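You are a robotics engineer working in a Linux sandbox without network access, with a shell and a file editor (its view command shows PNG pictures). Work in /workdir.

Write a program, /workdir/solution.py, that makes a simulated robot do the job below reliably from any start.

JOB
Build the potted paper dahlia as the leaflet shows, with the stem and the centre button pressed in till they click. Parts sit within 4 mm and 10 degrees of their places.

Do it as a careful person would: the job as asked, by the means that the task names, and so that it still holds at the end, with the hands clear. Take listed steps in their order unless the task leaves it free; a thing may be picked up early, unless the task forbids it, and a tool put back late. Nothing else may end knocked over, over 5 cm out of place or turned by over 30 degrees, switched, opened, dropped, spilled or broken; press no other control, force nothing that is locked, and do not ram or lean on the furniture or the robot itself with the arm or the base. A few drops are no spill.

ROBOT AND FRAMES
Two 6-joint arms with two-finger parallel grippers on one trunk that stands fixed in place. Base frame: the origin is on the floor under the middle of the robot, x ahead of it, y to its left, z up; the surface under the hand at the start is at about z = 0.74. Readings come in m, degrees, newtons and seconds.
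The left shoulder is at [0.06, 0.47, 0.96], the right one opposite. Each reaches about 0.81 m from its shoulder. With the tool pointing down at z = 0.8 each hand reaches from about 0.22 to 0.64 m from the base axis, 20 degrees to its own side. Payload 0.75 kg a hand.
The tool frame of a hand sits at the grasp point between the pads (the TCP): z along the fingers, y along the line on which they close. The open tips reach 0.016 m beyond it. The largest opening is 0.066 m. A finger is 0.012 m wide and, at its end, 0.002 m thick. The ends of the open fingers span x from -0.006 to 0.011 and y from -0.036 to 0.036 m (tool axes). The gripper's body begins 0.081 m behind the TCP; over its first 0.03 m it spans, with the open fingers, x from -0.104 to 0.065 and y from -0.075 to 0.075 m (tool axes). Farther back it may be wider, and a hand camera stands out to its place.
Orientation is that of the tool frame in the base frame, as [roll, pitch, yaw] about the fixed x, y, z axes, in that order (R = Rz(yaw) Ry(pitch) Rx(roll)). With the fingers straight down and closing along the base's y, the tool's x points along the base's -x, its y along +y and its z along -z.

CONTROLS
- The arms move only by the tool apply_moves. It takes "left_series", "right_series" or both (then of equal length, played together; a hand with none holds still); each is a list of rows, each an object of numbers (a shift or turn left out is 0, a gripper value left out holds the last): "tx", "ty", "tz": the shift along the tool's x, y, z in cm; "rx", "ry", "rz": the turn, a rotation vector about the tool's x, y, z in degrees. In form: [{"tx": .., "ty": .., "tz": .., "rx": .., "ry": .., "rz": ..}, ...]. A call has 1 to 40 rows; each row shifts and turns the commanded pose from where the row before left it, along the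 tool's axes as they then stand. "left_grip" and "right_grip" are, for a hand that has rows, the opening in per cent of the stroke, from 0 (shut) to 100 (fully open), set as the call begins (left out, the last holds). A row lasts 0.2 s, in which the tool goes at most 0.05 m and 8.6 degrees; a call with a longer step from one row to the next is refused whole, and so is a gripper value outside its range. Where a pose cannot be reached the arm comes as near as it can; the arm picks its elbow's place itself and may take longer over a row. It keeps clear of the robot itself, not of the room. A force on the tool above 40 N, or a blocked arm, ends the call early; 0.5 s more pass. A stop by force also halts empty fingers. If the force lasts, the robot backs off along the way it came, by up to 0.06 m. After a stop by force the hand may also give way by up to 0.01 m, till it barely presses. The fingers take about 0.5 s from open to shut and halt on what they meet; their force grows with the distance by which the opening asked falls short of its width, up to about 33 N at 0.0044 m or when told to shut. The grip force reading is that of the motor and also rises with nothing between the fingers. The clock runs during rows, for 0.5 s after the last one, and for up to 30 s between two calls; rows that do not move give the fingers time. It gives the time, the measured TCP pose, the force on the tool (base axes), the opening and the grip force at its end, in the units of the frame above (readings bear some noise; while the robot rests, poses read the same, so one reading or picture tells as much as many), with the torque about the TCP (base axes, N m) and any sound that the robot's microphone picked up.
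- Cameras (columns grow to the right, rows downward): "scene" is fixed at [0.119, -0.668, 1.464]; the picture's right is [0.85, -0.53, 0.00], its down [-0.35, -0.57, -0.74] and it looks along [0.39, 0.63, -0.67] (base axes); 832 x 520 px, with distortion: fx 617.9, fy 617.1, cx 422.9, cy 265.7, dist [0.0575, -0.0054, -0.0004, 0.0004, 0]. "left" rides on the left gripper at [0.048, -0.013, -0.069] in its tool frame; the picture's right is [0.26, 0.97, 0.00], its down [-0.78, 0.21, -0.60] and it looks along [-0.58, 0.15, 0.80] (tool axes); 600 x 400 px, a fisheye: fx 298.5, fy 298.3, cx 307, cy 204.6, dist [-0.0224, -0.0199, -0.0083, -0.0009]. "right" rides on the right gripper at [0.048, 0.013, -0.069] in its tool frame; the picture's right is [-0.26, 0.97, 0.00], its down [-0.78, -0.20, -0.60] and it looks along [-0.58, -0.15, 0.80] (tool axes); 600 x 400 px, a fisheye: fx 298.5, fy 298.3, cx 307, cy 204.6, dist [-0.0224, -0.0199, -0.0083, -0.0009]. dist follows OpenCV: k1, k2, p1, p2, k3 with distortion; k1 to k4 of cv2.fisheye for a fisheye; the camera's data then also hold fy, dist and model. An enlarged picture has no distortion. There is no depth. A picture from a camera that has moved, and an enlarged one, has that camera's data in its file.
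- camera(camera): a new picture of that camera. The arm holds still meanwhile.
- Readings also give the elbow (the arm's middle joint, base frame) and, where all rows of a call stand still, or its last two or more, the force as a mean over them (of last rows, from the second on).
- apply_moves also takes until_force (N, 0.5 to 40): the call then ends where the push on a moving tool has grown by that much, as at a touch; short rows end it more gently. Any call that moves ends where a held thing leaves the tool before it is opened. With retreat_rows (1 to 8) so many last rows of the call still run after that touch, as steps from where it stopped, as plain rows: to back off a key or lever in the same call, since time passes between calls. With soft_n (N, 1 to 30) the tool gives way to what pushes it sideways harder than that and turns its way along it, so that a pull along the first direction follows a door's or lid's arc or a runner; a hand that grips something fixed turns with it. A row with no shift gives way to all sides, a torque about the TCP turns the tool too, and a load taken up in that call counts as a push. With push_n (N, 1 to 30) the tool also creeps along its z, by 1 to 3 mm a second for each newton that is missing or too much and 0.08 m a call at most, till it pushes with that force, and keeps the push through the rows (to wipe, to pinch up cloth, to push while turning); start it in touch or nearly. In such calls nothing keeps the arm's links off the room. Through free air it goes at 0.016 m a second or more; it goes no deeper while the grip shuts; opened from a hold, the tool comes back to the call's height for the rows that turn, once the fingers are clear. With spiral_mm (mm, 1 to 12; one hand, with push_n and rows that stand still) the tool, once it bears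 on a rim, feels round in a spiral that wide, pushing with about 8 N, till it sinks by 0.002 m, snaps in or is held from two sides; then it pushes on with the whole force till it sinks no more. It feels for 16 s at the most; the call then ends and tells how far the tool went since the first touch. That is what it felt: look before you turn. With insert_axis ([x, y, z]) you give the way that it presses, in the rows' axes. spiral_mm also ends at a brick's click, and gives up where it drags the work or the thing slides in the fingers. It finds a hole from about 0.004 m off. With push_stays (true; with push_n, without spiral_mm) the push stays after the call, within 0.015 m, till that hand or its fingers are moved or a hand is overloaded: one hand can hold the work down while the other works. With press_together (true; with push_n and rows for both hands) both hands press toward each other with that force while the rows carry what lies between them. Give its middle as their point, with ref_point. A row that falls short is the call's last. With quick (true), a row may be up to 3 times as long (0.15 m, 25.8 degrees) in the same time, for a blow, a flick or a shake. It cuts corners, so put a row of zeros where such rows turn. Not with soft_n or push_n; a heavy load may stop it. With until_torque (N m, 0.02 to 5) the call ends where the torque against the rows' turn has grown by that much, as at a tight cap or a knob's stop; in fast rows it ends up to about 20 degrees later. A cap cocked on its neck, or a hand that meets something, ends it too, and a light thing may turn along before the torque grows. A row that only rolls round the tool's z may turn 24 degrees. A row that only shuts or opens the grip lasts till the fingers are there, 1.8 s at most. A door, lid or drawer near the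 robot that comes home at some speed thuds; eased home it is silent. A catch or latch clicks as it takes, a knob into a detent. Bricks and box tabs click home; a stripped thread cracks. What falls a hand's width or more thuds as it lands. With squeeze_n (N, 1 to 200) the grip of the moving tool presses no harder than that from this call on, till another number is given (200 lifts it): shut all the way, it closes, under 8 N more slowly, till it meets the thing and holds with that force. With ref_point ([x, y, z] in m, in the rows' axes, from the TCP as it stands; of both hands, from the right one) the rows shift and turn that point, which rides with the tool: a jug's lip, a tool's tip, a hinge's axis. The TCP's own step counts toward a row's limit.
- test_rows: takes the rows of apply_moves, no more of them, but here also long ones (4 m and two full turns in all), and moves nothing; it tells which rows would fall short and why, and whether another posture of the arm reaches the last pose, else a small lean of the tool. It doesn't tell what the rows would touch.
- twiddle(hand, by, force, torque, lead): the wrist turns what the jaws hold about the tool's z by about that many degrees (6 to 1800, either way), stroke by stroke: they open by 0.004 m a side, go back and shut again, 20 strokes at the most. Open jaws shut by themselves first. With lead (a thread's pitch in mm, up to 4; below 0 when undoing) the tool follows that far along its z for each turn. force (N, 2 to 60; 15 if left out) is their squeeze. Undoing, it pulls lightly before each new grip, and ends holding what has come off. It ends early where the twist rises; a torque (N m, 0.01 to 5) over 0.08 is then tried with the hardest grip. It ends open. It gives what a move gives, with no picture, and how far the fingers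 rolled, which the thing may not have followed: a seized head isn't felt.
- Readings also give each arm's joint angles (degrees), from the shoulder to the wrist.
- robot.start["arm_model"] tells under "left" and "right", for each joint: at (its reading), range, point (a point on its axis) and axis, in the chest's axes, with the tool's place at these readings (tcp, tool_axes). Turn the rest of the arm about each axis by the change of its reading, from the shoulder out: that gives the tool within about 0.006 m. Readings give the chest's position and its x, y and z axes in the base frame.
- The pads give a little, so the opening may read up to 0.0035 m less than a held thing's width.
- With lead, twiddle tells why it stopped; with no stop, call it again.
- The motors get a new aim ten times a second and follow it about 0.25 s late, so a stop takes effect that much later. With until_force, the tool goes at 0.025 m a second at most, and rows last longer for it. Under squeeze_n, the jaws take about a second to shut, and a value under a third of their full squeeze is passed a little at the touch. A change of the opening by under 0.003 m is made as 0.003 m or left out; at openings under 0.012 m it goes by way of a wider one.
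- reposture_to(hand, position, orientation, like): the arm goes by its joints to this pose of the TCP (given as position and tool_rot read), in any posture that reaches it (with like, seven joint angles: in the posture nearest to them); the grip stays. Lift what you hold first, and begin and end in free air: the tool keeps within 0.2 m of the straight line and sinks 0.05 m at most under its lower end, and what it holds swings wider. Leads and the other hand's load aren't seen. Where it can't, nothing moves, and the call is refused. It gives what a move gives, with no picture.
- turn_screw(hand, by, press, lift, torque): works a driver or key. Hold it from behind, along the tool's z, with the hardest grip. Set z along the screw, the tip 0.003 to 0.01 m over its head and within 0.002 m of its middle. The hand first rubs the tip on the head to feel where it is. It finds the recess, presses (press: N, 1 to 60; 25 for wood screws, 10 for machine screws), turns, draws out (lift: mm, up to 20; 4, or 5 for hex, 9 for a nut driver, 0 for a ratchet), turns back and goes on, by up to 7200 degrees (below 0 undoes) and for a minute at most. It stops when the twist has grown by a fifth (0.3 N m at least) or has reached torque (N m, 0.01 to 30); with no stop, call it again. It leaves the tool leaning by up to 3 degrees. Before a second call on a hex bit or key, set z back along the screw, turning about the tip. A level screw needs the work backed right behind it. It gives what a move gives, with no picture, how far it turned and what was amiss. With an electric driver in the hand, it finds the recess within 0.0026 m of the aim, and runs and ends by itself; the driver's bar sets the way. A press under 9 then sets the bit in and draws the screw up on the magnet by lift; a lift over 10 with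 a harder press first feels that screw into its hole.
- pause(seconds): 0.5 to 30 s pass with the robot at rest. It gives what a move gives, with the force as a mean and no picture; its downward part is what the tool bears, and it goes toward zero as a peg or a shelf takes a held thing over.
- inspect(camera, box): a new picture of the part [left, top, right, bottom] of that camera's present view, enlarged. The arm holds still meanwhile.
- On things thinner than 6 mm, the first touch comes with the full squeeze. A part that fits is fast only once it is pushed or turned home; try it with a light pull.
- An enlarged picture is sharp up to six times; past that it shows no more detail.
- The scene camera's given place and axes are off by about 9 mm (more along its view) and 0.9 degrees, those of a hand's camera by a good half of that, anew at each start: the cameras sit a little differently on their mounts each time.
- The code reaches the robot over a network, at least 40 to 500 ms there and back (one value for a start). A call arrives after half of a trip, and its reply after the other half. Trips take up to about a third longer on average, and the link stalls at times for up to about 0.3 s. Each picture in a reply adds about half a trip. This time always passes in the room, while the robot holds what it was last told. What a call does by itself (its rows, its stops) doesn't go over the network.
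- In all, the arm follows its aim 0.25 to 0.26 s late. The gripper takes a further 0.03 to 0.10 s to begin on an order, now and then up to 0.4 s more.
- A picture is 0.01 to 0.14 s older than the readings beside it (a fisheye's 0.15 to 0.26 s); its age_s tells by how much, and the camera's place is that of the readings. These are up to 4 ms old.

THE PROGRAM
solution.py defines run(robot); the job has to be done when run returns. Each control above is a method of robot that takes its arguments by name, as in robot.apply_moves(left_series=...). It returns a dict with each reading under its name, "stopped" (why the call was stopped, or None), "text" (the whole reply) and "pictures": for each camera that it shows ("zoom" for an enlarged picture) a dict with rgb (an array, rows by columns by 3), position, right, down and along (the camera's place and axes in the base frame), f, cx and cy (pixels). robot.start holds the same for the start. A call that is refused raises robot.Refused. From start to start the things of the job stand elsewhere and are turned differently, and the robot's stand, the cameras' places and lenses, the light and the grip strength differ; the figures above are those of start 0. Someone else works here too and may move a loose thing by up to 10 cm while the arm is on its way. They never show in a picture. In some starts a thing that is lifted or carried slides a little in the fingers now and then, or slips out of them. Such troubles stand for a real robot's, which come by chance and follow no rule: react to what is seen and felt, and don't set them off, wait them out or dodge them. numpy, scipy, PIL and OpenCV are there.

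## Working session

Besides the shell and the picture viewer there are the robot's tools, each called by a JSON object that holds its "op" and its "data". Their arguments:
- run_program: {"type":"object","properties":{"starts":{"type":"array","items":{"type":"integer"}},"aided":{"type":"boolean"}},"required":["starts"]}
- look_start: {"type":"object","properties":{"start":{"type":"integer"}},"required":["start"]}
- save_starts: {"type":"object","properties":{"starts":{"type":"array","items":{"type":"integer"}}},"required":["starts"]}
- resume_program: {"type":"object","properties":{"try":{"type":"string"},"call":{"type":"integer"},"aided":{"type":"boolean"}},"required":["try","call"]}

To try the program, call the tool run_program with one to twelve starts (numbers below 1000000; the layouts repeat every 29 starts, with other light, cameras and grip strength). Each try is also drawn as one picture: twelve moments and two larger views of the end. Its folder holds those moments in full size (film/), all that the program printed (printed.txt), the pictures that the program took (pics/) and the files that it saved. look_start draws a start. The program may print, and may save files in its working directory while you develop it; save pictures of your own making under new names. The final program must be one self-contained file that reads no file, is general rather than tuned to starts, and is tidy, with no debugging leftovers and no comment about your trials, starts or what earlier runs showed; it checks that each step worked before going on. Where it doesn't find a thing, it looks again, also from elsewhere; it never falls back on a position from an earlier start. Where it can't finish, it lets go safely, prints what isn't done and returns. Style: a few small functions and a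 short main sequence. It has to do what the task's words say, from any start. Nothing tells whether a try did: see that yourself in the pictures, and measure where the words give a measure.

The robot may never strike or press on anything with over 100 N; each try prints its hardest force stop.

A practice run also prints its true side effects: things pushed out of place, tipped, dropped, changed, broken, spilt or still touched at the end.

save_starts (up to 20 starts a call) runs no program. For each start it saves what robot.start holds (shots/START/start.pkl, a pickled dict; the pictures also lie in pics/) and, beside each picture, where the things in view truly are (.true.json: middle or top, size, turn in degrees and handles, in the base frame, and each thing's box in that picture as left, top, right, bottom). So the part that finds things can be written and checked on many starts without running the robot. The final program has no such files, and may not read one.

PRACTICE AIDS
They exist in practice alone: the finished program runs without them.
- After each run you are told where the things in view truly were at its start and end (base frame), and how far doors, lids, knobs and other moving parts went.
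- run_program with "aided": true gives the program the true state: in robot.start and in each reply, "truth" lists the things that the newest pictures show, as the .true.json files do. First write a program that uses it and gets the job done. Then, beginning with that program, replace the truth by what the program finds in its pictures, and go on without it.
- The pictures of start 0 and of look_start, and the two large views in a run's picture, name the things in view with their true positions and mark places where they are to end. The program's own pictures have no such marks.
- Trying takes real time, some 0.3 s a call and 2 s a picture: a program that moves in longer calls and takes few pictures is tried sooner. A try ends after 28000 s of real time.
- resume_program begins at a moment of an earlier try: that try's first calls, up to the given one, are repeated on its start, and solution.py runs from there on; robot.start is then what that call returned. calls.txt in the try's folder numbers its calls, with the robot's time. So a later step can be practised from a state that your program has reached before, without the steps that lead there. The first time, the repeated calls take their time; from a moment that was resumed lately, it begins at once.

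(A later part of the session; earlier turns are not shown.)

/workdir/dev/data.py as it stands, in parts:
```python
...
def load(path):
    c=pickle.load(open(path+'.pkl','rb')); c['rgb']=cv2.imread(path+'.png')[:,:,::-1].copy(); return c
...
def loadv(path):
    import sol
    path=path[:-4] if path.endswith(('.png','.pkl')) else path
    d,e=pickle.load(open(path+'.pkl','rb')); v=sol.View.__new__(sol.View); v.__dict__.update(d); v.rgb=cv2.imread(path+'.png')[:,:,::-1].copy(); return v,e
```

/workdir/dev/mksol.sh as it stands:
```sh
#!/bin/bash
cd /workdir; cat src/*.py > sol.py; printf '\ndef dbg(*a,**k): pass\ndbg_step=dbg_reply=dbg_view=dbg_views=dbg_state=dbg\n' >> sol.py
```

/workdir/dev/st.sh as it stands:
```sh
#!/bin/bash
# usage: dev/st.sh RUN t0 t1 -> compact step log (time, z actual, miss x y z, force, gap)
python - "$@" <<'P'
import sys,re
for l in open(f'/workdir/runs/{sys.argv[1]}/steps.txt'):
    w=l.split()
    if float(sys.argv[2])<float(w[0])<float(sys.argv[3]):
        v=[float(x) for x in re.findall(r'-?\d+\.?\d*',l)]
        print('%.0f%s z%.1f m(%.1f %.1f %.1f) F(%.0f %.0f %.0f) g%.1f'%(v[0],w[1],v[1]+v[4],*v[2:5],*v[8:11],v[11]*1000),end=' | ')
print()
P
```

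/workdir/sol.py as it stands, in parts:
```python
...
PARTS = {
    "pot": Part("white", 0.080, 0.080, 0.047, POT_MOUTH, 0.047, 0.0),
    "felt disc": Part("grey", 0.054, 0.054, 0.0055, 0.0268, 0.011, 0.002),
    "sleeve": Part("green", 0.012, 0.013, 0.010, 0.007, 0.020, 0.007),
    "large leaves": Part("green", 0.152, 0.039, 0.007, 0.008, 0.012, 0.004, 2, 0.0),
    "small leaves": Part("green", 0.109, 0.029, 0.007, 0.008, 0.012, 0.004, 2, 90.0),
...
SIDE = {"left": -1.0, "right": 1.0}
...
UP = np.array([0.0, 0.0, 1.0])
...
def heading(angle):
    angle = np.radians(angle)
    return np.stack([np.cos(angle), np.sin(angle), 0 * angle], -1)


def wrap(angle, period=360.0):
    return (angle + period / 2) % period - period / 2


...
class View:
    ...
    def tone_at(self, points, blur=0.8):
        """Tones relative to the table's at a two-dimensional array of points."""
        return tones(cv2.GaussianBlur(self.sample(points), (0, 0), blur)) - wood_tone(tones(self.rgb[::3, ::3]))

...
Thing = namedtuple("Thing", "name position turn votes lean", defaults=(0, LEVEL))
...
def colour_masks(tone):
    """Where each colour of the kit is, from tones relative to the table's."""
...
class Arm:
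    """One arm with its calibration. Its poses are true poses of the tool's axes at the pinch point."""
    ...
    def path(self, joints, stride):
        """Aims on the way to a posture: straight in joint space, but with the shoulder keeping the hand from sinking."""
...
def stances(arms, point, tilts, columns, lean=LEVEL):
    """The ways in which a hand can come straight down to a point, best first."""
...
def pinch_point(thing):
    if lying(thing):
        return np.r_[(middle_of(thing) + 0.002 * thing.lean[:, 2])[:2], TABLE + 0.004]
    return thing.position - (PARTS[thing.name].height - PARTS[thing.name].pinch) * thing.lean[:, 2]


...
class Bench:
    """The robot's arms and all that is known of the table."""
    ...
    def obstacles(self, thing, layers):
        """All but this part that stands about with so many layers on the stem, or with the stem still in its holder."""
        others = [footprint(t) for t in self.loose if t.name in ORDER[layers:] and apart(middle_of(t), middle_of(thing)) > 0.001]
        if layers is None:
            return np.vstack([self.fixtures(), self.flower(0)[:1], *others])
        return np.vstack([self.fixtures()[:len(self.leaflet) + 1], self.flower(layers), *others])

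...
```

View /workdir/view/a.png

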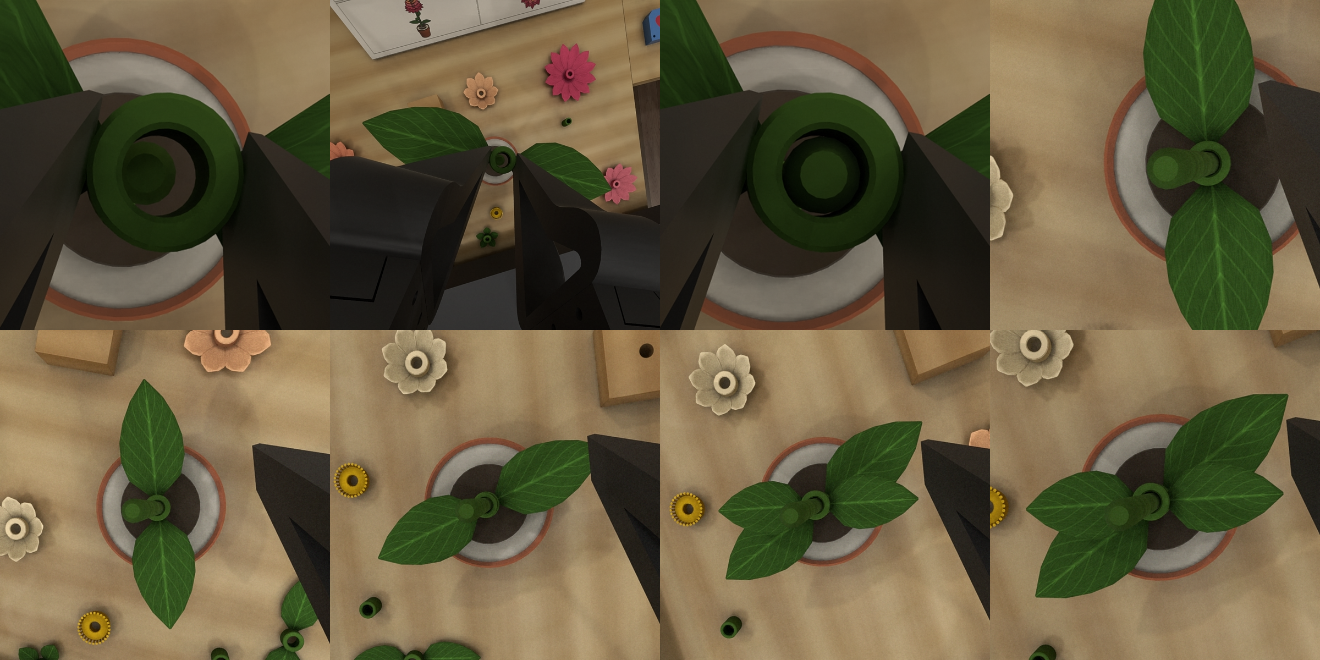

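```bash
cd /workdir && dev/mksol.sh && cat > dev/t58.py <<'EOF'
# leaf turn over the full half circle, against the truth
import sys,re; sys.path.insert(0,'/workdir/dev'); from data import *
import sol; from sol import *
def profile(view, top, part):
    shares, bearings = np.linspace(0.3, 0.49, 20), np.arange(0, 360, 0.5)
    points = top + (part.rim - part.height) * UP + shares[:, None, None] * part.length * heading(bearings)
    green = cv2.GaussianBlur(colour_masks(view.tone_at(points))["green"].astype(np.float32), (15, 1), 3)
    flanks = np.round(240 * (0.512 - shares)).astype(int)
    score = sum(np.roll(rise, flank) - np.roll(rise, -flank) for rise, flank in zip(np.gradient(green, axis=1), flanks))
    return score[:360]+score[360:]
out=[]
for f in sorted(glob.glob('runs/03[3-9]_*/v/*_seated.pkl')+glob.glob('runs/04[0-4]_*/v/*_seated.pkl')+glob.glob('runs/04[2-4]_*/v/*_petals.pkl')):
    d,e=pickle.load(open(f,'rb'))
    m=re.match(r'TRUE (large|small).*yaw (\S+)',e.get('T','') or '')
    if not m or ('name' in e and e['name'][:5]!=m.group(1)): continue
    v,e=loadv(f); part=PARTS[m.group(1)+' leaves']; s=profile(v,e['top'],part); b=s.argmax()/2
    far=abs(wrap(np.arange(360)/2-b,180))>20
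    out.append((f[5:],m.group(1),'name' in e,wrap(b-float(m.group(2)),180),s.max(),s[far].max(),wrap(float(m.group(2))-e['turn'],180)))
pickle.dump(out,open('dev/t58.pkl','wb'))
for k in ('large','small'):
  for seated in (True,False):
    o=[x for x in out if x[1]==k and x[2]==seated]; a=np.array([x[3:] for x in o])
    print(k,seated,len(o),'err',np.percentile(abs(a[:,0]),[50,90,99,100]).round(1),'best',np.percentile(a[:,1],[0,1,10,50]).round(2),'second',np.percentile(a[:,2],[50,90,99,100]).round(2))
    for x in o:
        if abs(x[3])>4 or x[5]>0.7*x[4] or abs(x[6])>12: print('   ',x[0],np.round(x[3:],1))
EOF
timeout 570 python dev/t58.py
```

```text
large True 352 err [0.5 1.  1.5 2. ] best [4.98 5.23 7.21 9.03] second [1.91 2.48 2.61 2.94]
    033_start31/v/084_seated.pkl [ 1.   9.3  0.  15. ]
    033_start42/v/043_seated.pkl [ 0.   9.2  0.  14. ]
    044_start135/v/043_seated.pkl [ -0.5   9.1   0.  -38. ]
    044_start135/v/049_seated.pkl [ -0.5   8.3   0.  -54. ]
    044_start135/v/057_seated.pkl [ -1.    8.5   1.9 -54. ]
    044_start135/v/064_seated.pkl [ -0.5   7.5   1.5 -54. ]
    044_start135/v/072_seated.pkl [ -0.5   8.5   1.7 -55. ]
large False 50 err [0.5 0.5 1.5 2. ] best [3.17 3.47 4.53 6.27] second [0.36 0.75 0.94 0.97]
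small True 81 err [0.5 1.5 2.6 3. ] best [2.31 2.35 4.78 8.13] second [3.38 3.75 3.8  3.83]
    034_start43/v/059_seated.pkl [ 1.   3.2  1.2 15. ]
    034_start44/v/123_seated.pkl [  0.    4.5   1.4 -18. ]
    036_start58/v/058_seated.pkl [-3.   4.7  3.8 -0.5]
    036_start75/v/060_seated.pkl [-0.5  6.9  1.6 21. ]
    042_start95/v/058_seated.pkl [ 2.5  4.   2.2 13.5]
    042_start97/v/062_seated.pkl [  0.    3.    1.7 -19. ]
    044_start116/v/058_seated.pkl [2.  4.8 3.5 0.5]
small False 53 err [0.5 1.  1.7 2. ] best [3.63 3.73 4.7  6.3 ] second [0.05 0.56 0.95 1.  ]
```

```bash
cd /workdir && grep -v "^   \|side\|_top\|_hold\|_petals\|_in \| turn " runs/044_start126/out.txt | cut -c1-200 | sed -n 1,140p; sed -n 4,21p runs/044_start126/out.txt
```

```text
91 readings [ 47.83 -12.66 -69.52] [ 0.06 -0.9  -0.01]
91 readings [ 47.68  12.73 -69.33] [-0.36  0.18 -0.11]
91 calibration 0.331
91 survey [0.49 0.06 0.79] [0.61 0.13 0.74] 
91 parts lost [] built 0 []
91 === relocate cream ring left -18.59 26 10.75 [0.59 0.23 0.75] 3.983 26
145 019_hover name cream ring shows 0.1616 off [6.33 7.43 1.42] T TRUE cream [648   7 749] yaw -83.0 tilt 0
145 MISHAP the cream ring is not in its place
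260 survey [0.49 0.06 0.79] [0.61 0.13 0.74] 
260 leaning cream ring [643.39   4.56 751.  ] [-0.    0.06  0.  ] 1.541 1.809 1.275 12
260 parts lost [] built 0 []
316 039_stem width 0.0074 shows 0.9493
342 before [491.76  54.   894.73] [489.97  59.4  809.85]
347 040_hole round 1.307 shows 0.9066 hand [491.53  53.59 894.34] tip [489.69  58.98 809.46]
358 041_hole round 1.31 shows 0.8911 hand [491.12  53.29 893.51] tip [489.09  58.77 808.64]
358 hole [-1.82  1.93  0.  ] [-0.27 -1.05  0.  ] [ 0.2 -0.6  0. ]
376 entry True [-1.04  0.61 -9.16]
393 REPLY None snap
394 planted True [  3.5   -4.27 -29.9 ]
409 === thread felt disc left 2.851 30 -14.65 30 0.2818 0.0125
454 043_hover name felt disc shows 2.173 off [-1.8  -1.38  0.18] T TRUE felt [401 107 745] yaw -165.0 tilt 0
467 gripped 0.0519 [ 0.49 -1.31  0.41]
484 REPLY stopped in row 1 (left hand): the held thing left the tool; the commanded pose is now the measured one thud
485 MISHAP the left arm was stopped
615 survey [0.49 0.06 0.79] [0.61 0.13 0.74] 
615 leaning felt disc [593.6   49.08 749.99] [ 0.   -0.28  0.  ] 1.458 1.396 1.552 14
615 parts lost [] built 0 []
615 === relocate felt disc left -67.27 30 15.35 [ 0.31 -0.02  0.75] -107.2 30
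674 063_hover name felt disc shows 2.126 off [-1.55 -0.37  0.99] T TRUE felt [598  51 745] yaw -131.0 tilt 0
690 gripped 0.0138 [-2.45 -7.72  9.18]
690 MISHAP the fingers missed the felt disc
800 survey [0.49 0.06 0.79] [0.61 0.13 0.74] 
800 leaning felt disc [601.25  48.15 750.  ] [0.73 1.01 0.  ] 1.376 1.325 1.465 14
800 parts lost [] built 0 []
800 === relocate felt disc left -32.93 30 15.55 [ 0.31 -0.02  0.75] -107.2 30
854 082_hover name felt disc shows 2.158 off [-2.13 -0.91  1.  ] T TRUE felt [605  50 745] yaw -132.0 tilt 0
866 gripped 0.0495 [ 1.08 -4.2   5.53]
870 MISHAP a part is not held as it should be
1014 survey [0.49 0.06 0.79] [0.61 0.13 0.74] 
1014 leaning felt disc [605.84  43.36 750.01] [0.   0.67 0.  ] 1.381 1.424 1.378 14
1014 parts lost [] built 0 []
1014 === relocate felt disc left -49.01 30 13.26 [ 0.31 -0.02  0.75] -107.2 30
1074 102_hover name felt disc shows 2.111 off [-1.92 -0.55  0.9 ] T TRUE felt [610  45 745] yaw -146.0 tilt 0
1086 gripped 0.0495 [ 0.5  -2.55  5.12]
1130 === thread felt disc left -104.6 30 -72.77 30 0.9156 0.0125
1160 105_hover name felt disc shows 1.728 off [-1.45  0.02 -0.48] T TRUE felt [313 -30 745] yaw 141.0 tilt 0
1173 gripped 0.0495 [-0.16  0.49 -0.95]
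1211 entry [-0.13 -0.26  1.32]
1226 release True 0 [-0.08  0.34  0.18]
1227 REPLY None thud
1234 === thread sleeve left -23.68 30 -14.82 30 0.0875 0.0125
1272 110_hover name sleeve shows 2.337 off [-1.7   0.24  1.58] T TRUE sleeve [377 -41 750] yaw 92.0 tilt 0
1285 gripped 0.0126 [-1.02 -0.88 -0.72]
1325 entry [-0.23  0.59  0.79]
1341 release True 0 [-0.12  0.43 -0.23]
1350 === thread large leaves left -79.69 30 -51.84 30 0.3875 0.25
1387 115_hover name large leaves shows 2.221 off [ 0.18 -0.2  -0.17] T TRUE large [647 253 746] yaw 106.0 tilt 0
1399 gripped 0.0153 [0.63 0.31 1.03]
1438 entry [0.29 0.36 1.89]
1452 release True 0.1936 [-0.59 -0.28  0.01]
1461 === thread sleeve left -117.7 30 -72.84 30 0.8804 0.0125
1494 123_hover name sleeve shows 2.24 off [-0.75  0.34  1.  ] T TRUE sleeve [331  33 750] yaw -142.0 tilt 0
1508 gripped 0.0126 [ 0.81 -0.45  0.44]
1548 entry [ 0.24 -0.35 -0.79]
1564 release True 0 [0.19 0.03 0.24]
1572 === thread small leaves right 95.7 40 59.42 40 1.14 1.145
1614 129_hover name small leaves shows 2.291 off [ 0.13 -1.13  0.21] T TRUE small [ 464 -171  746] yaw -98.0 tilt 0
1626 gripped 0.0144 [1.07 0.29 0.27]
1671 entry [-0.08 -0.16  0.39]
1685 release True -0.1018 [-0.56 -0.48 -0.67]
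1694 === thread sleeve left -113.1 30 -72.81 30 0.275 0.0125
1734 138_hover name sleeve shows 2.177 off [-0.61  0.55  0.98] T TRUE sleeve [292  24 750] yaw 104.0 tilt 0
1747 gripped 0.0132 [ 0.05 -0.18 -0.14]
1787 entry [-0.52 -0.67 -0.54]
1802 release True 0 [-0.27  0.33 -0.56]
1811 === thread calyx left -98.95 30 -75.8 30 0.3875 0.05
1843 144_hover name calyx shows 2.18 off [-1.33  0.41 -0.25] T TRUE calyx [394 196 746] yaw 6.0 tilt 0
1855 gripped 0.0171 [1.12 0.15 0.39]
1892 entry [-0.62 -0.39 -2.16]
1905 release True -0.2586 [-0.43 -0.43  0.01]
1913 === thread crimson ring left -92.15 30 -75.8 30 0.5038 0.05
1946 153_hover name crimson ring shows 2.344 off [-1.34 -0.1  -0.08] T TRUE crimson [374 312 745] yaw -91.0 tilt 0
1958 gripped 0.0174 [ 1.4  -0.61  1.2 ]
1996 entry [-0.   -0.08  0.42]
2009 release True 0.4434 [-0.45  0.64  0.01]
2018 === thread dark pink ring right 78.32 40 59.39 40 0.9417 1.148
2058 161_hover name dark pink ring shows 2.213 off [-0.33 -0.65 -0.36] T TRUE dark [ 575 -193  746] yaw -71.0 tilt 0
2070 gripped 0.0162 [1.72 0.79 1.48]
2111 entry [0.41 0.27 1.74]
2123 release True 0.4791 [0.11 0.62 1.57]
2132 === thread rose pink ring left -72.73 35 -84.81 35 0.7387 0.4958
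2172 169_hover name rose pink ring shows 2.331 off [-1.88 -0.1   1.13] T TRUE rose [ 365 -165  748] yaw -68.0 tilt 0
2184 gripped 0.0171 [-0.02 -0.49  1.09]
2222 entry [-0.74  0.25  1.29]
2234 release True -0.04799 [-0.54  0.29 -0.79]
2242 === thread coral ring left -77.79 30 -66.82 30 0.275 0.0625
2274 177_hover name coral ring shows 2.361 off [-0.91 -0.2  -0.07] T TRUE coral [512 235 749] yaw 143.0 tilt 0
2287 gripped 0.0174 [ 0.99 -1.24  1.59]
2324 entry [ 0.67  0.02 -0.89]
2334 release True -0.2139 [ 0.1   0.71 -0.31]
2342 === thread peach ring left -4.026 30 -5.85 30 0.4494 0.125
2380 185_hover name peach ring shows 2.296 off [-1.36 -0.92  1.69] T TRUE peach [443 -49 749] yaw 93.0 tilt 0
2396 gripped 0.0165 [0.11 0.21 1.38]
2434 entry [ 0.05 -0.13  1.83]
2445 release True 1.756 [-0.64  0.3   0.82]
2452 MISHAP there is no way to the cream ring
2550 survey [0.49 0.06 0.79] [0.61 0.13 0.74] 
2550 parts lost [] built 12 []
2550 MISHAP there is no way to the cream ring
2654 survey [0.49 0.06 0.79] [0.61 0.13 0.74] 
2654 parts lost [] built 12 []
2654 MISHAP there is no way to the cream ring
91 survey [0.49 0.06 0.79] [0.61 0.13 0.74] 
   sleeve [372.13 -42.55 760.  ] 0 32 
   sleeve [326.17  31.7  760.  ] 0 31 
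   sleeve [286.97  23.31 760.  ] 0 31 
   felt disc [396.73 106.76 751.  ] 0 24 
   pot [491.26  58.48 787.  ] 0 24 
   small leaves [ 458.84 -172.78  752.  ] 82 20 
   calyx [388.23 195.09 752.  ] 5 18 
   rose pink ring [ 360.39 -166.53  750.  ] 4 18 
   dark pink ring [ 570.33 -194.97  750.  ] -11 17 
   peach ring [438.41 -51.14 750.  ] 3 15 
   stamen ring [ 319.04 -271.88  749.  ] 0 14 
   crimson ring [370.32 310.87 750.  ] -1 13 
   coral ring [508.37 233.79 750.  ] -1 12 
   cream ring [589.45  47.51 750.  ] 7 12 
   large leaves [641.4  250.03 752.  ] -74 11 
   button [531.49 327.48 758.  ] 0 9
91 side [371.93 -42.03 747.  ] [10.3  12.88] 91.81 18
```

```bash
cd /workdir && cat dev/t41.py | head -30; cat > dev/t59.py <<'EOF'
import sys; sys.path.insert(0,'/workdir/dev'); from data import *
import sol; from sol import *
np.set_printoptions(precision=3,suppress=True,linewidth=200)
def load_bench(run,label):
    d,arms,_=pickle.load(open(f'runs/{run}/state_{label}.pkl','rb'))
    b=Bench.__new__(Bench); b.__dict__.update(d); b.loose=[Thing(*t) for t in d['loose']]; b.arms=[]
    for a in arms:
        arm=Arm.__new__(Arm); arm.__dict__.update(a); b.arms.append(arm)
    return b
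if __name__=='__main__':
  b=load_bench('044_start126','12')
  t=[t for t in b.loose if t.name=='cream ring'][0]; print(t.position,b.pot,b.holder,b.leaflet[[0,12,24]])
  for tilt in (14,21,26,30,35,40,44,48,52,56,60,65):
    for name,cols in (('free',np.array([[9,9,0.01,0.]])),('leaflet',b.leaflet),('no flower',b.obstacles(t,0)),('all',b.obstacles(t,12))):
        w=stances(b.arms,pinch_point(t),[tilt],cols)
        print(tilt,name,[(h,len([x for x in w if x.arm.hand==h]),round(min([x.strain for x in w if x.arm.hand==h],default=0),1)) for h in SIDE],end=' | ')
    print()
EOF
python dev/t59.py
```

```text
import sys,time; sys.path.insert(0,'/workdir/dev'); from data import *
import sol; from sol import *
np.set_printoptions(precision=0,suppress=True,linewidth=200)
def bench(path):
    d,arms,_=pickle.load(open(path,'rb')); b=Bench.__new__(Bench); b.__dict__.update(d); b.loose=[Thing(*t) for t in d['loose']]; b.arms=[]
    for a in arms:
        arm=Arm.__new__(Arm); arm.__dict__.update(a); b.arms.append(arm)
    return b
if __name__=='__main__':
    b=bench(sys.argv[1]); print(b.pot*1000,b.holder*1000,b.turn,[(t.name,t.position[:2]*1000) for t in b.loose])
    t,r=b.next_part(); print(t.name,t.position*1000,r)
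    w=b.ways_to(t,TILTS,b.layers); print([(x.arm.hand,round(x.strain,1),round(x.azimuth),x.tilt) for x in w[:5]])
    print([(x.arm.hand,round(x.strain,1),round(x.azimuth),x.tilt) for x in stances(b.arms,b.release_point(len(b.built)),THREADING_TILTS,b.leaflet)[:3]])
    for arm in b.arms: print(arm.hand,[s[:2]*1000 for s in b.free_spots(t,arm)[:6]])
[0.643 0.004 0.75 ] [0.485 0.061 0.787] [0.614 0.128 0.74 ] [[ 0.711 -0.112  0.014  0.761]
 [ 0.724  0.127  0.014  0.761]
 [ 0.736  0.367  0.014  0.761]]
14 free [('left', 0, 0), ('right', 0, 0)] | 14 leaflet [('left', 0, 0), ('right', 0, 0)] | 14 no flower [('left', 0, 0), ('right', 0, 0)] | 14 all [('left', 0, 0), ('right', 0, 0)] | 
21 free [('left', 0, 0), ('right', 0, 0)] | 21 leaflet [('left', 0, 0), ('right', 0, 0)] | 21 no flower [('left', 0, 0), ('right', 0, 0)] | 21 all [('left', 0, 0), ('right', 0, 0)] | 
26 free [('left', 0, 0), ('right', 0, 0)] | 26 leaflet [('left', 0, 0), ('right', 0, 0)] | 26 no flower [('left', 0, 0), ('right', 0, 0)] | 26 all [('left', 0, 0), ('right', 0, 0)] | 
30 free [('left', 0, 0), ('right', 0, 0)] | 30 leaflet [('left', 0, 0), ('right', 0, 0)] | 30 no flower [('left', 0, 0), ('right', 0, 0)] | 30 all [('left', 0, 0), ('right', 0, 0)] | 
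35 free [('left', 0, 0), ('right', 0, 0)] | 35 leaflet [('left', 0, 0), ('right', 0, 0)] | 35 no flower [('left', 0, 0), ('right', 0, 0)] | 35 all [('left', 0, 0), ('right', 0, 0)] | 
40 free [('left', 0, 0), ('right', 0, 0)] | 40 leaflet [('left', 0, 0), ('right', 0, 0)] | 40 no flower [('left', 0, 0), ('right', 0, 0)] | 40 all [('left', 0, 0), ('right', 0, 0)] | 
44 free [('left', 0, 0), ('right', 0, 0)] | 44 leaflet [('left', 0, 0), ('right', 0, 0)] | 44 no flower [('left', 0, 0), ('right', 0, 0)] | 44 all [('left', 0, 0), ('right', 0, 0)] | 
48 free [('left', 0, 0), ('right', 0, 0)] | 48 leaflet [('left', 0, 0), ('right', 0, 0)] | 48 no flower [('left', 0, 0), ('right', 0, 0)] | 48 all [('left', 0, 0), ('right', 0, 0)] | 
52 free [('left', 0, 0), ('right', 0, 0)] | 52 leaflet [('left', 0, 0), ('right', 0, 0)] | 52 no flower [('left', 0, 0), ('right', 0, 0)] | 52 all [('left', 0, 0), ('right', 0, 0)] | 
56 free [('left', 0, 0), ('right', 0, 0)] | 56 leaflet [('left', 0, 0), ('right', 0, 0)] | 56 no flower [('left', 0, 0), ('right', 0, 0)] | 56 all [('left', 0, 0), ('right', 0, 0)] | 
60 free [('left', 0, 0), ('right', 0, 0)] | 60 leaflet [('left', 0, 0), ('right', 0, 0)] | 60 no flower [('left', 0, 0), ('right', 0, 0)] | 60 all [('left', 0, 0), ('right', 0, 0)] | 
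65 free [('left', 0, 0), ('right', 0, 0)] | 65 leaflet [('left', 0, 0), ('right', 0, 0)] | 65 no flower [('left', 0, 0), ('right', 0, 0)] | 65 all [('left', 0, 0), ('right', 0, 0)] | 
```

View /workdir/runs/044_start126/film.png

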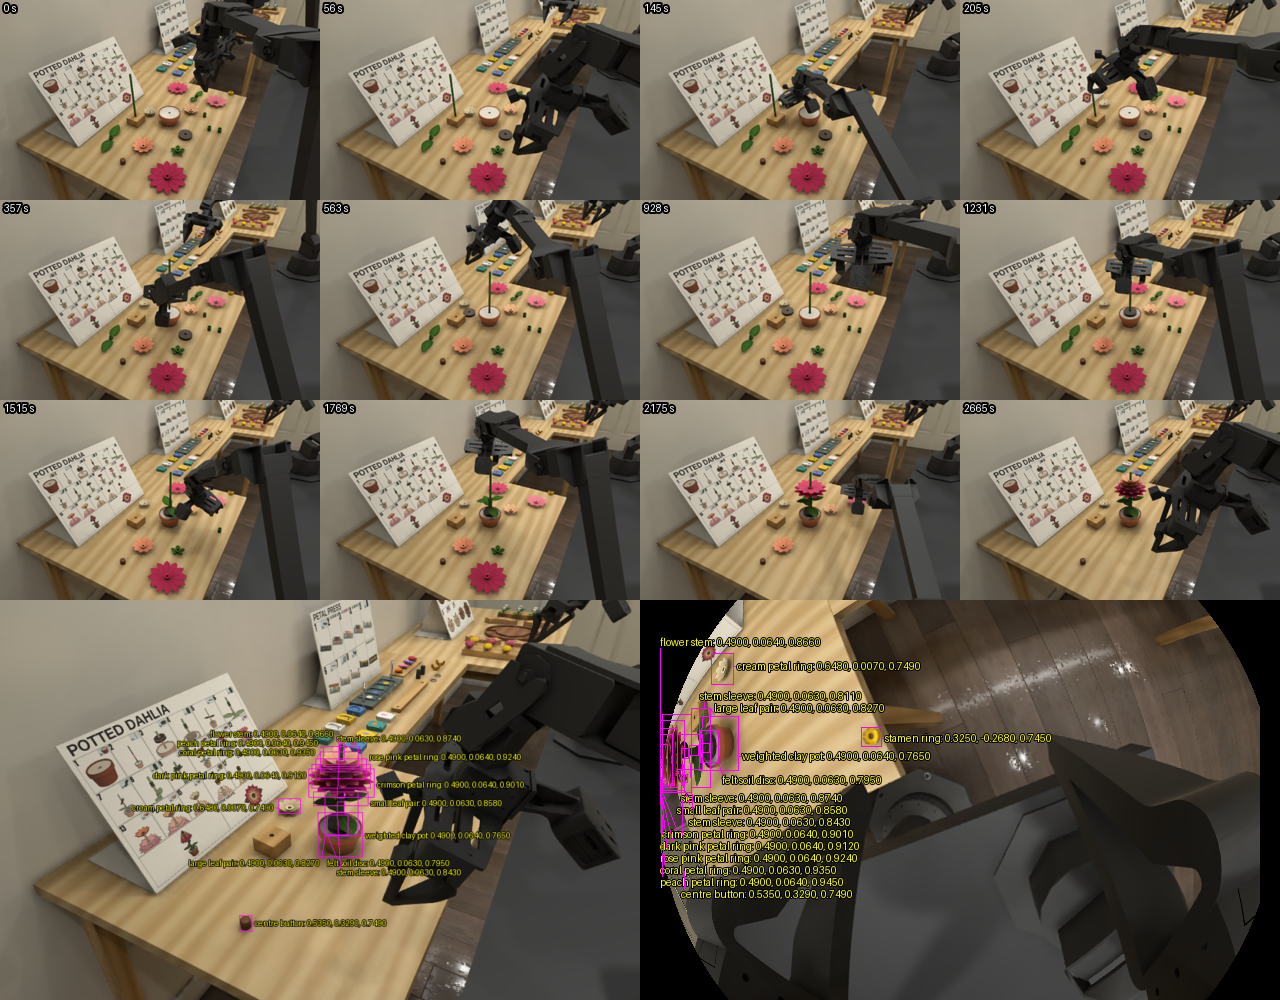

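```bash
cd /workdir && python - <<'EOF'
import glob,re,numpy as np
for d in sorted(glob.glob('runs/03[3469]_*')+glob.glob('runs/04[24]_*')):
    try: L=open(d+'/out.txt').read().split('\n')
    except: continue
    cur={}; pend=None
    for l in L:
        if ' survey [' in l: prev,cur=cur,{}
        m=re.match(r'   ([a-z ]+) \[\s*(\S+)\s+(\S+)',l)
        if m: cur.setdefault(m.group(1),[]).append(np.array([float(m.group(2)),float(m.group(3))]))
        m=re.search(r'MISHAP the (.*) is not in its place',l)
        if m: pend=m.group(1)
        if ' parts lost' in l and pend:
            if pend in prev and pend in cur:
                new=[p for p in cur[pend] if min(np.linalg.norm(p-q) for q in prev[pend])>8]
                for p in new[:1]:
                    q=min(prev[pend],key=lambda q:np.linalg.norm(p-q)); print(d[5:],pend,q.round(),p.round(),'moved %.0f'%np.linalg.norm(p-q),'r %.0f'%np.linalg.norm(p),'shoulder %.0f'%np.hypot(p[0]-60,abs(p[1])-470))
            pend=None
EOF
```

```text
033_start31 felt disc [317. -61.] [375.   3.] moved 87 r 375 shoulder 563
033_start33 stamen ring [606. -25.] [545. -20.] moved 61 r 545 shoulder 662
033_start37 sleeve [301.  38.] [284.  23.] moved 22 r 285 shoulder 500
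033_start41 rose pink ring [ 244. -229.] [ 294. -209.] moved 54 r 361 shoulder 351
034_start43 rose pink ring [ 280. -334.] [ 332. -372.] moved 65 r 499 shoulder 289
034_start45 calyx [559.  93.] [628.  86.] moved 69 r 633 shoulder 686
034_start47 sleeve [430. -87.] [376. -28.] moved 79 r 377 shoulder 543
036_start59 cream ring [447. 147.] [511.  85.] moved 89 r 518 shoulder 593
036_start62 large leaves [577. 191.] [596. 247.] moved 59 r 645 shoulder 581
036_start63 crimson ring [323. 283.] [388. 262.] moved 69 r 468 shoulder 389
036_start65 small leaves [475. -37.] [510.  47.] moved 91 r 512 shoulder 618
036_start70 sleeve [470.  51.] [448.  99.] moved 53 r 458 shoulder 537
039_start101 large leaves [586. 170.] [543. 206.] moved 56 r 581 shoulder 551
039_start106 felt disc [213. -29.] [197. -87.] moved 61 r 216 shoulder 406
039_start98 felt disc [ 293. -106.] [349. -78.] moved 63 r 358 shoulder 487
042_start106 felt disc [213. -29.] [298. -13.] moved 87 r 298 shoulder 516
042_start123 felt disc [382.  56.] [314.  50.] moved 69 r 318 shoulder 491
042_start133 peach ring [586. -22.] [568. -86.] moved 66 r 574 shoulder 637
044_start118 felt disc [318. -62.] [378. -94.] moved 68 r 389 shoulder 492
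044_start124 coral ring [500. 380.] [432. 361.] moved 70 r 563 shoulder 388
044_start126 cream ring [589.  48.] [643.   4.] moved 69 r 643 shoulder 746
044_start129 sleeve [383.  19.] [311.  46.] moved 76 r 315 shoulder 493
044_start130 stamen ring [ 493. -202.] [ 576. -249.] moved 95 r 627 shoulder 561
044_start131 dark pink ring [ 627. -163.] [388. -95.] moved 249 r 399 shoulder 498
```

```bash
cd /workdir && sed -n 59,66p runs/044_start126/out.txt | cut -c1-220; dev/st.sh 044_start126 460 490; echo; sed -n '183,192p;212,226p;243,300p' runs/044_start127/out.txt | grep -v "^   " | cut -c1-220;  dev/st.sh 044_start127 1940 1965
```

```text
409 === thread felt disc left 2.851 30 -14.65 30 0.2818 0.0125
431 042_top shows 1.412 off [-1.4 -0.7  0. ]
454 043_hover name felt disc shows 2.173 off [-1.8  -1.38  0.18] T TRUE felt [401 107 745] yaw -165.0 tilt 0
467 gripped 0.0519 [ 0.49 -1.31  0.41]
471 044_hold shows 2.138 through 1.386 moved [ 0.2  -1.6  -0.01] at [ 6.24  0.4  -6.32] T TRUE felt [400 109 783] yaw -163.0 tilt 1
479 turn -17.28 -17.28 0
484 REPLY stopped in row 1 (left hand): the held thing left the tool; the commanded pose is now the measured one thud
485 MISHAP the left arm was stopped
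460l z749.6 m(1.5 -2.4 2.6) F(0 -0 1) g65.1 | 462l z747.6 m(1.4 -2.8 2.3) F(-0 -1 1) g65.1 | 463l z744.9 m(0.6 -1.9 1.3) F(0 0 1) g65.1 | 465l z743.5 m(0.7 -1.7 1.3) F(0 0 1) g65.1 | 468l z743.5 m(-1.2 2.1 -2.7) F(3 -4 -3) g51.9 | 469l z750.6 m(-0.4 2.2 -1.6) F(2 -3 -4) g51.9 | 470l z761.0 m(-0.4 2.0 -1.2) F(1 -3 -3) g51.9 | 471l z780.4 m(-1.0 2.1 -1.8) F(2 -2 -3) g51.9 | 473l z780.7 m(-1.0 2.4 -1.5) F(1 -2 -2) g51.9 | 474l z817.4 m(-2.4 2.8 -4.8) F(1 0 -3) g51.9 | 476l z877.6 m(-0.7 2.5 -4.6) F(1 -1 -4) g51.9 | 478l z940.3 m(-1.3 1.9 -1.9) F(1 -2 -2) g51.9 | 479l z1022.5 m(0.5 -1.9 -2.5) F(1 -1 -2) g51.9 | 487l z1014.8 m(-0.5 -0.7 0.5) F(-3 5 -2) g0.0 | 488l z1019.3 m(-0.3 -0.9 -1.0) F(-5 5 -2) g0.0 | 489l z1024.7 m(-0.4 -0.9 -0.3) F(-4 5 -3) g0.0 | 

1541 release True -0.1855 [-0.12  0.08 -0.14]
1548 === thread peach ring right 75.56 40 63.27 40 0.7167 1.509
1559 111_top shows 1.402 off [ 1.4 -1.6  0. ]
1561 112_seated name coral ring turn 47.5 off 3.168 T TRUE coral [455  99 935] yaw 51.0 tilt 0
1585 113_hover name peach ring shows 2.13 off [ 0.23 -0.28  0.48] T TRUE peach [543  -8 749] yaw 86.0 tilt 0
1600 gripped 0.0162 [0.35 0.05 1.06]
1604 114_hold shows 1.734 through 1.152 moved [ 0.67  0.88 -0.41] at [ 5.87  0.18 -1.65] T TRUE peach [541 -10 781] yaw 95.0 tilt 1
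1604 115_petals turn -4.834 off 10.22 T TRUE peach [541  -9 782] yaw 95.0 tilt 1
1612 turn -6.622 29.5 inf
1612 MISHAP the part lies turned too far in the fingers
1863 release True -0.8148 [-0.25  0.11 -0.75]
1870 === thread cream ring left -62.62 30 -72.75 30 0.0875 0.0125
1887 142_top shows 1.272 off [-1.1  2.1  0. ]
1889 143_seated name peach ring turn 29.5 off -1.874 T TRUE peach [455  98 945] yaw 74.0 tilt 0
1913 144_hover name cream ring shows 2.365 off [0.68 2.01 2.21] T TRUE cream [599 193 749] yaw 16.0 tilt 0
1930 gripped 0.0162 [ 1.33 -0.38  2.34]
1934 145_hold shows 1.776 through 1.22 moved [ 1.09 -0.48 -0.07] at [ 3.99  0.2  -1.87] T TRUE cream [596 194 782] yaw 4.0 tilt 2
1934 146_petals turn 16.06 off -12.76 T TRUE cream [596 194 782] yaw 4.0 tilt 2
1942 turn -6.77 367 0.2295
1953 147_hold shows 1.913 through 1.035 moved [ 0.01 -0.07 -0.43] at [ 3.83  0.23 -1.46] T TRUE cream [455  99 997] yaw 8.0 tilt 1
1953 148_petals turn 7.09 off -1.512 T TRUE cream [455  99 997] yaw 8.0 tilt 1
1962 REPLY stopped in row 3 (left hand): the held thing left the tool; the commanded pose is now the measured one None
1963 MISHAP the left arm was stopped
2061 survey [0.45 0.1  0.79] [0.56 0.11 0.74] 
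2248 gripped 0.0227 [ 1.56 -0.84  0.33]
2252 176_hold shows 1.983 through 1.461 moved [ 1.07 -1.04  0.48] at [ 6.4   0.14 -5.18] T TRUE stamen [243  -2 782] yaw -36.0 tilt 1
2259 turn 55.1 55.1 0
2271 177_hold shows 1.942 through 1.502 moved [-0.05 -0.24 -0.51] at [ 6.33  0.27 -4.64] T TRUE stamen [454  99 991] yaw 32.0 tilt 0
2289 entry [ 0.77  0.23 -0.77]
2290 178_in shows 1.491 T TRUE stamen [455  99 973] yaw 32.0 tilt 3
2295 release True 0 [0.45 0.4  0.83]
2301 === thread button left -79.78 30 -72.66 30 0.3232 0.0125
2306 179_top shows 1.359 off [-0.1 -0.1  0. ]
2332 180_hover name button shows 2.58 off [ 1.72  1.6  -0.05] T TRUE felt [455  99 795] yaw 25.0 tilt 0
2344 gripped 0.0179 [ 0.78 -0.32  1.69]
2348 181_hold shows 2.768 through 0.05981 moved [ 1.11 -0.01  0.16] at [ 7.23 -0.42 -7.91] T TRUE felt [455  99 795] yaw 25.0 tilt 0
2356 turn 7.315 7.315 0
2369 182_hold shows 2.407 through 0.08337 moved [-0.17 -0.14 -0.63] at [ 6.99 -0.21 -7.32] T TRUE stamen [454  99 961] yaw 33.0 tilt 0
2382 entry [0.88 0.92 1.32]
2382 183_hold shows 2.137 through 0.06961 moved [ 0.03 -0.01 -0.28] at [ 6.87 -0.24 -7.07] T TRUE stamen [454  99 961] yaw 33.0 tilt 0
2386 REPLY None snap
2387 release True 0 [ 1.14  0.54 -0.03]
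1940l z941.1 m(-0.6 0.1 -5.1) F(1 -0 -2) g16.2 | 1942l z1039.8 m(0.5 -0.1 14.8) F(-1 0 0) g16.2 | 1948l z1004.1 m(0.2 -0.2 -6.4) F(1 -2 1) g16.2 | 1948l z1000.5 m(0.2 0.3 -4.5) F(3 -2 2) g16.2 | 1949l z998.9 m(-0.1 0.1 -2.5) F(2 -2 2) g16.2 | 1950l z999.1 m(0.5 -0.3 0.2) F(2 -1 2) g16.2 | 1951l z998.0 m(0.3 0.0 0.8) F(2 -1 1) g16.2 | 1952l z996.4 m(0.3 0.1 0.9) F(1 -2 1) g16.2 | 1953l z994.3 m(0.1 0.3 0.4) F(0 -1 1) g16.2 | 1955l z993.6 m(0.5 -0.0 1.6) F(1 -1 2) g16.2 | 1957l z992.2 m(0.3 0.0 1.9) F(-0 1 -0) g16.2 | 1958l z990.0 m(-0.4 -0.4 1.4) F(0 -1 1) g16.2 | 1959l z987.5 m(-0.4 0.8 0.2) F(-2 2 -0) g16.2 | 1961l z986.0 m(-1.2 0.2 -1.2) F(-0 0 1) g16.2 | 
```

```bash
cd /workdir && cat > dev/t60.py <<'EOF'
import sys,glob,re,numpy as np
np.set_printoptions(precision=1,suppress=True,linewidth=220)
for run in sys.argv[1:]:
  for name in ('coral ring','peach ring','cream ring'):
    rows=[]
    for d in sorted(glob.glob(f'runs/{run}_*')):
        L=open(d+'/out.txt').read().split('\n')
        for i,l in enumerate(L):
            if '=== thread '+name in l:
                tilt=float(l.split()[7]); seg=[]
                for m in L[i+1:]:
                    if '===' in m or 'MISHAP' in m: break
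                    seg.append(m)
                h=[np.array(re.search(r' at \[(.*?)\]',m).group(1).split(),float) for m in seg if '_hold ' in m]
                p=[float(re.search(r' off (\S+)',m).group(1)) for m in seg if '_petals' in m]
                if h and p:
                    t=np.radians(tilt); x,_,z=h[0]; rows.append((x*np.sin(t)-z*np.cos(t), x*np.cos(t)+z*np.sin(t), p[0], sum('entry' in m for m in seg), tilt))
    a=np.array(rows); print(run,name); print('  depth',a[:,0],'\n  ahead',a[:,1],'\n  turn ',a[:,2],'\n  entries',a[:,3],'tilt',a[:,4])
EOF
python dev/t60.py 042 044; grep -n "dark pink" runs/044_start131/out.txt | cut -c1-150 | head
```

```text
042 coral ring
  depth [5.1 5.7 4.6 6.  6.2 5.9 5.6 5.6 6.1 5.2 6.1 4.3] 
  ahead [ 1.6  1.6  1.6  0.3  1.   1.6  1.9  0.8 -0.1  1.9  2.4  1.2] 
  turn  [-4.8 -1.8 -2.  -2.4  3.  -0.2 -1.5 -2.7 -1.2  0.7 -5.9 -0.7] 
  entries [1. 1. 1. 1. 1. 1. 1. 1. 1. 1. 1. 1.] tilt [30. 30. 30. 30. 30. 30. 30. 30. 30. 30. 30. 30.]
042 peach ring
  depth [5.3 3.5 5.6 3.8 3.1 1.9 1.5 5.  3.2 3.8 3.7 4. ] 
  ahead [ 1.8  2.6  1.2 -0.3  1.6  1.1  1.   1.7  2.9  2.7  1.1 -0.4] 
  turn  [ -2.   -6.3 -10.7 -20.6   7.6  -0.3   6.    3.7  -9.2 -13.7   3.3  12.3] 
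  entries [1. 1. 1. 1. 1. 1. 1. 1. 1. 1. 2. 2.] tilt [30. 30. 30. 30. 30. 30. 30. 30. 30. 30. 30. 30.]
042 cream ring
  depth [4.7 2.8 2.6 4.5 3.7 2.9 2.  4.6 2.9 3.3 3.1 2.4] 
  ahead [1.3 2.6 2.8 1.3 1.3 1.3 1.5 1.7 1.5 1.5 1.4 2.4] 
  turn  [  3.6 -15.5 -13.    4.6  -2.7   4.8  -0.3  11.7  -6.2  -4.7  -4.6   0.6] 
  entries [1. 1. 0. 1. 1. 1. 1. 1. 1. 1. 1. 1.] tilt [30. 30. 30. 30. 30. 30. 30. 30. 30. 30. 30. 30.]
044 coral ring
  depth [4.8 3.7 5.9 4.1 5.6 4.9 4.3 4.2 6.  4.  5.  5. ] 
  ahead [2.2 3.4 1.2 2.5 1.3 2.4 2.8 3.4 0.8 1.9 1.8 1. ] 
  turn  [ -3.  -10.3  -4.9   0.4   0.7   0.2 -10.1   9.2  -8.7  -1.6  -5.   -0.7] 
  entries [1. 1. 1. 1. 1. 1. 1. 1. 1. 1. 1. 1.] tilt [30. 30. 30. 30. 30. 30. 30. 35. 30. 30. 30. 30.]
044 peach ring
  depth [3.6 4.3 3.3 3.3 3.5 5.  5.2 4.3 4.3 5.5 3.5 3.1 4. ] 
  ahead [ 2.1  0.9  2.6  2.  -0.3  3.4  2.6  1.9  2.2  2.1  2.9  2.7  0.9] 
  turn  [  8.9   8.8   3.3   2.4  16.1  10.2  13.9  -7.   -5.8  -2.8 -10.2   6.8  -0.9] 
  entries [1. 1. 2. 1. 1. 0. 1. 1. 1. 1. 1. 1. 2.] tilt [30. 30. 30. 30. 30. 40. 40. 40. 30. 30. 30. 35. 30.]
044 cream ring
  depth [3.6 2.4 4.5 4.5 3.6 3.6 2.9 3.4 3.1 4.1 2.5] 
  ahead [1.8 0.6 1.8 1.1 2.5 1.1 1.6 2.8 1.5 1.5 2.4] 
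  turn  [  1.4  -1.6  -5.2  -3.3 -12.8  -6.8  -2.5  -5.9  -8.7   1.2  -5.7] 
  entries [1. 1. 1. 1. 0. 1. 1. 1. 1. 1. 1.] tilt [30. 30. 30. 30. 30. 30. 35. 30. 30. 30. 30.]
14:   dark pink ring [ 626.97 -162.81  750.  ] -2 18 
140:1445 === relocate dark pink ring right 57.45 30 0.0125 [ 0.31 -0.07  0.75] 110.7 30
141:1478 084_hover name dark pink ring shows 2.274 off [ 0.39 -0.84 -0.93] T TRUE dark [ 624 -168  746] yaw 28.0 tilt 0
145:1542 === thread dark pink ring left -97.33 30 -64.99 30 0.05 0.0625
148:1585 089_hover name dark pink ring shows 0.1624 off [ 8.52 -5.88  4.  ] T TRUE dark [385 -98 746] yaw 90.0 tilt 0
149:1585 MISHAP the dark pink ring is not in its place
151:   dark pink ring [387.73 -94.61 750.  ] 1 22 
158:1699 leaning dark pink ring [387.73 -94.22 748.98] [-2.57 -1.87  0.  ] 1.367 1.579 1.159 16
160:1699 === thread dark pink ring left -36.85 30 -6.926 30 0.0625 0.0875
163:1755 110_hover name dark pink ring shows 2.276 off [-0.98 -1.66  1.64] T TRUE dark [385 -98 746] yaw 90.0 tilt 0
```

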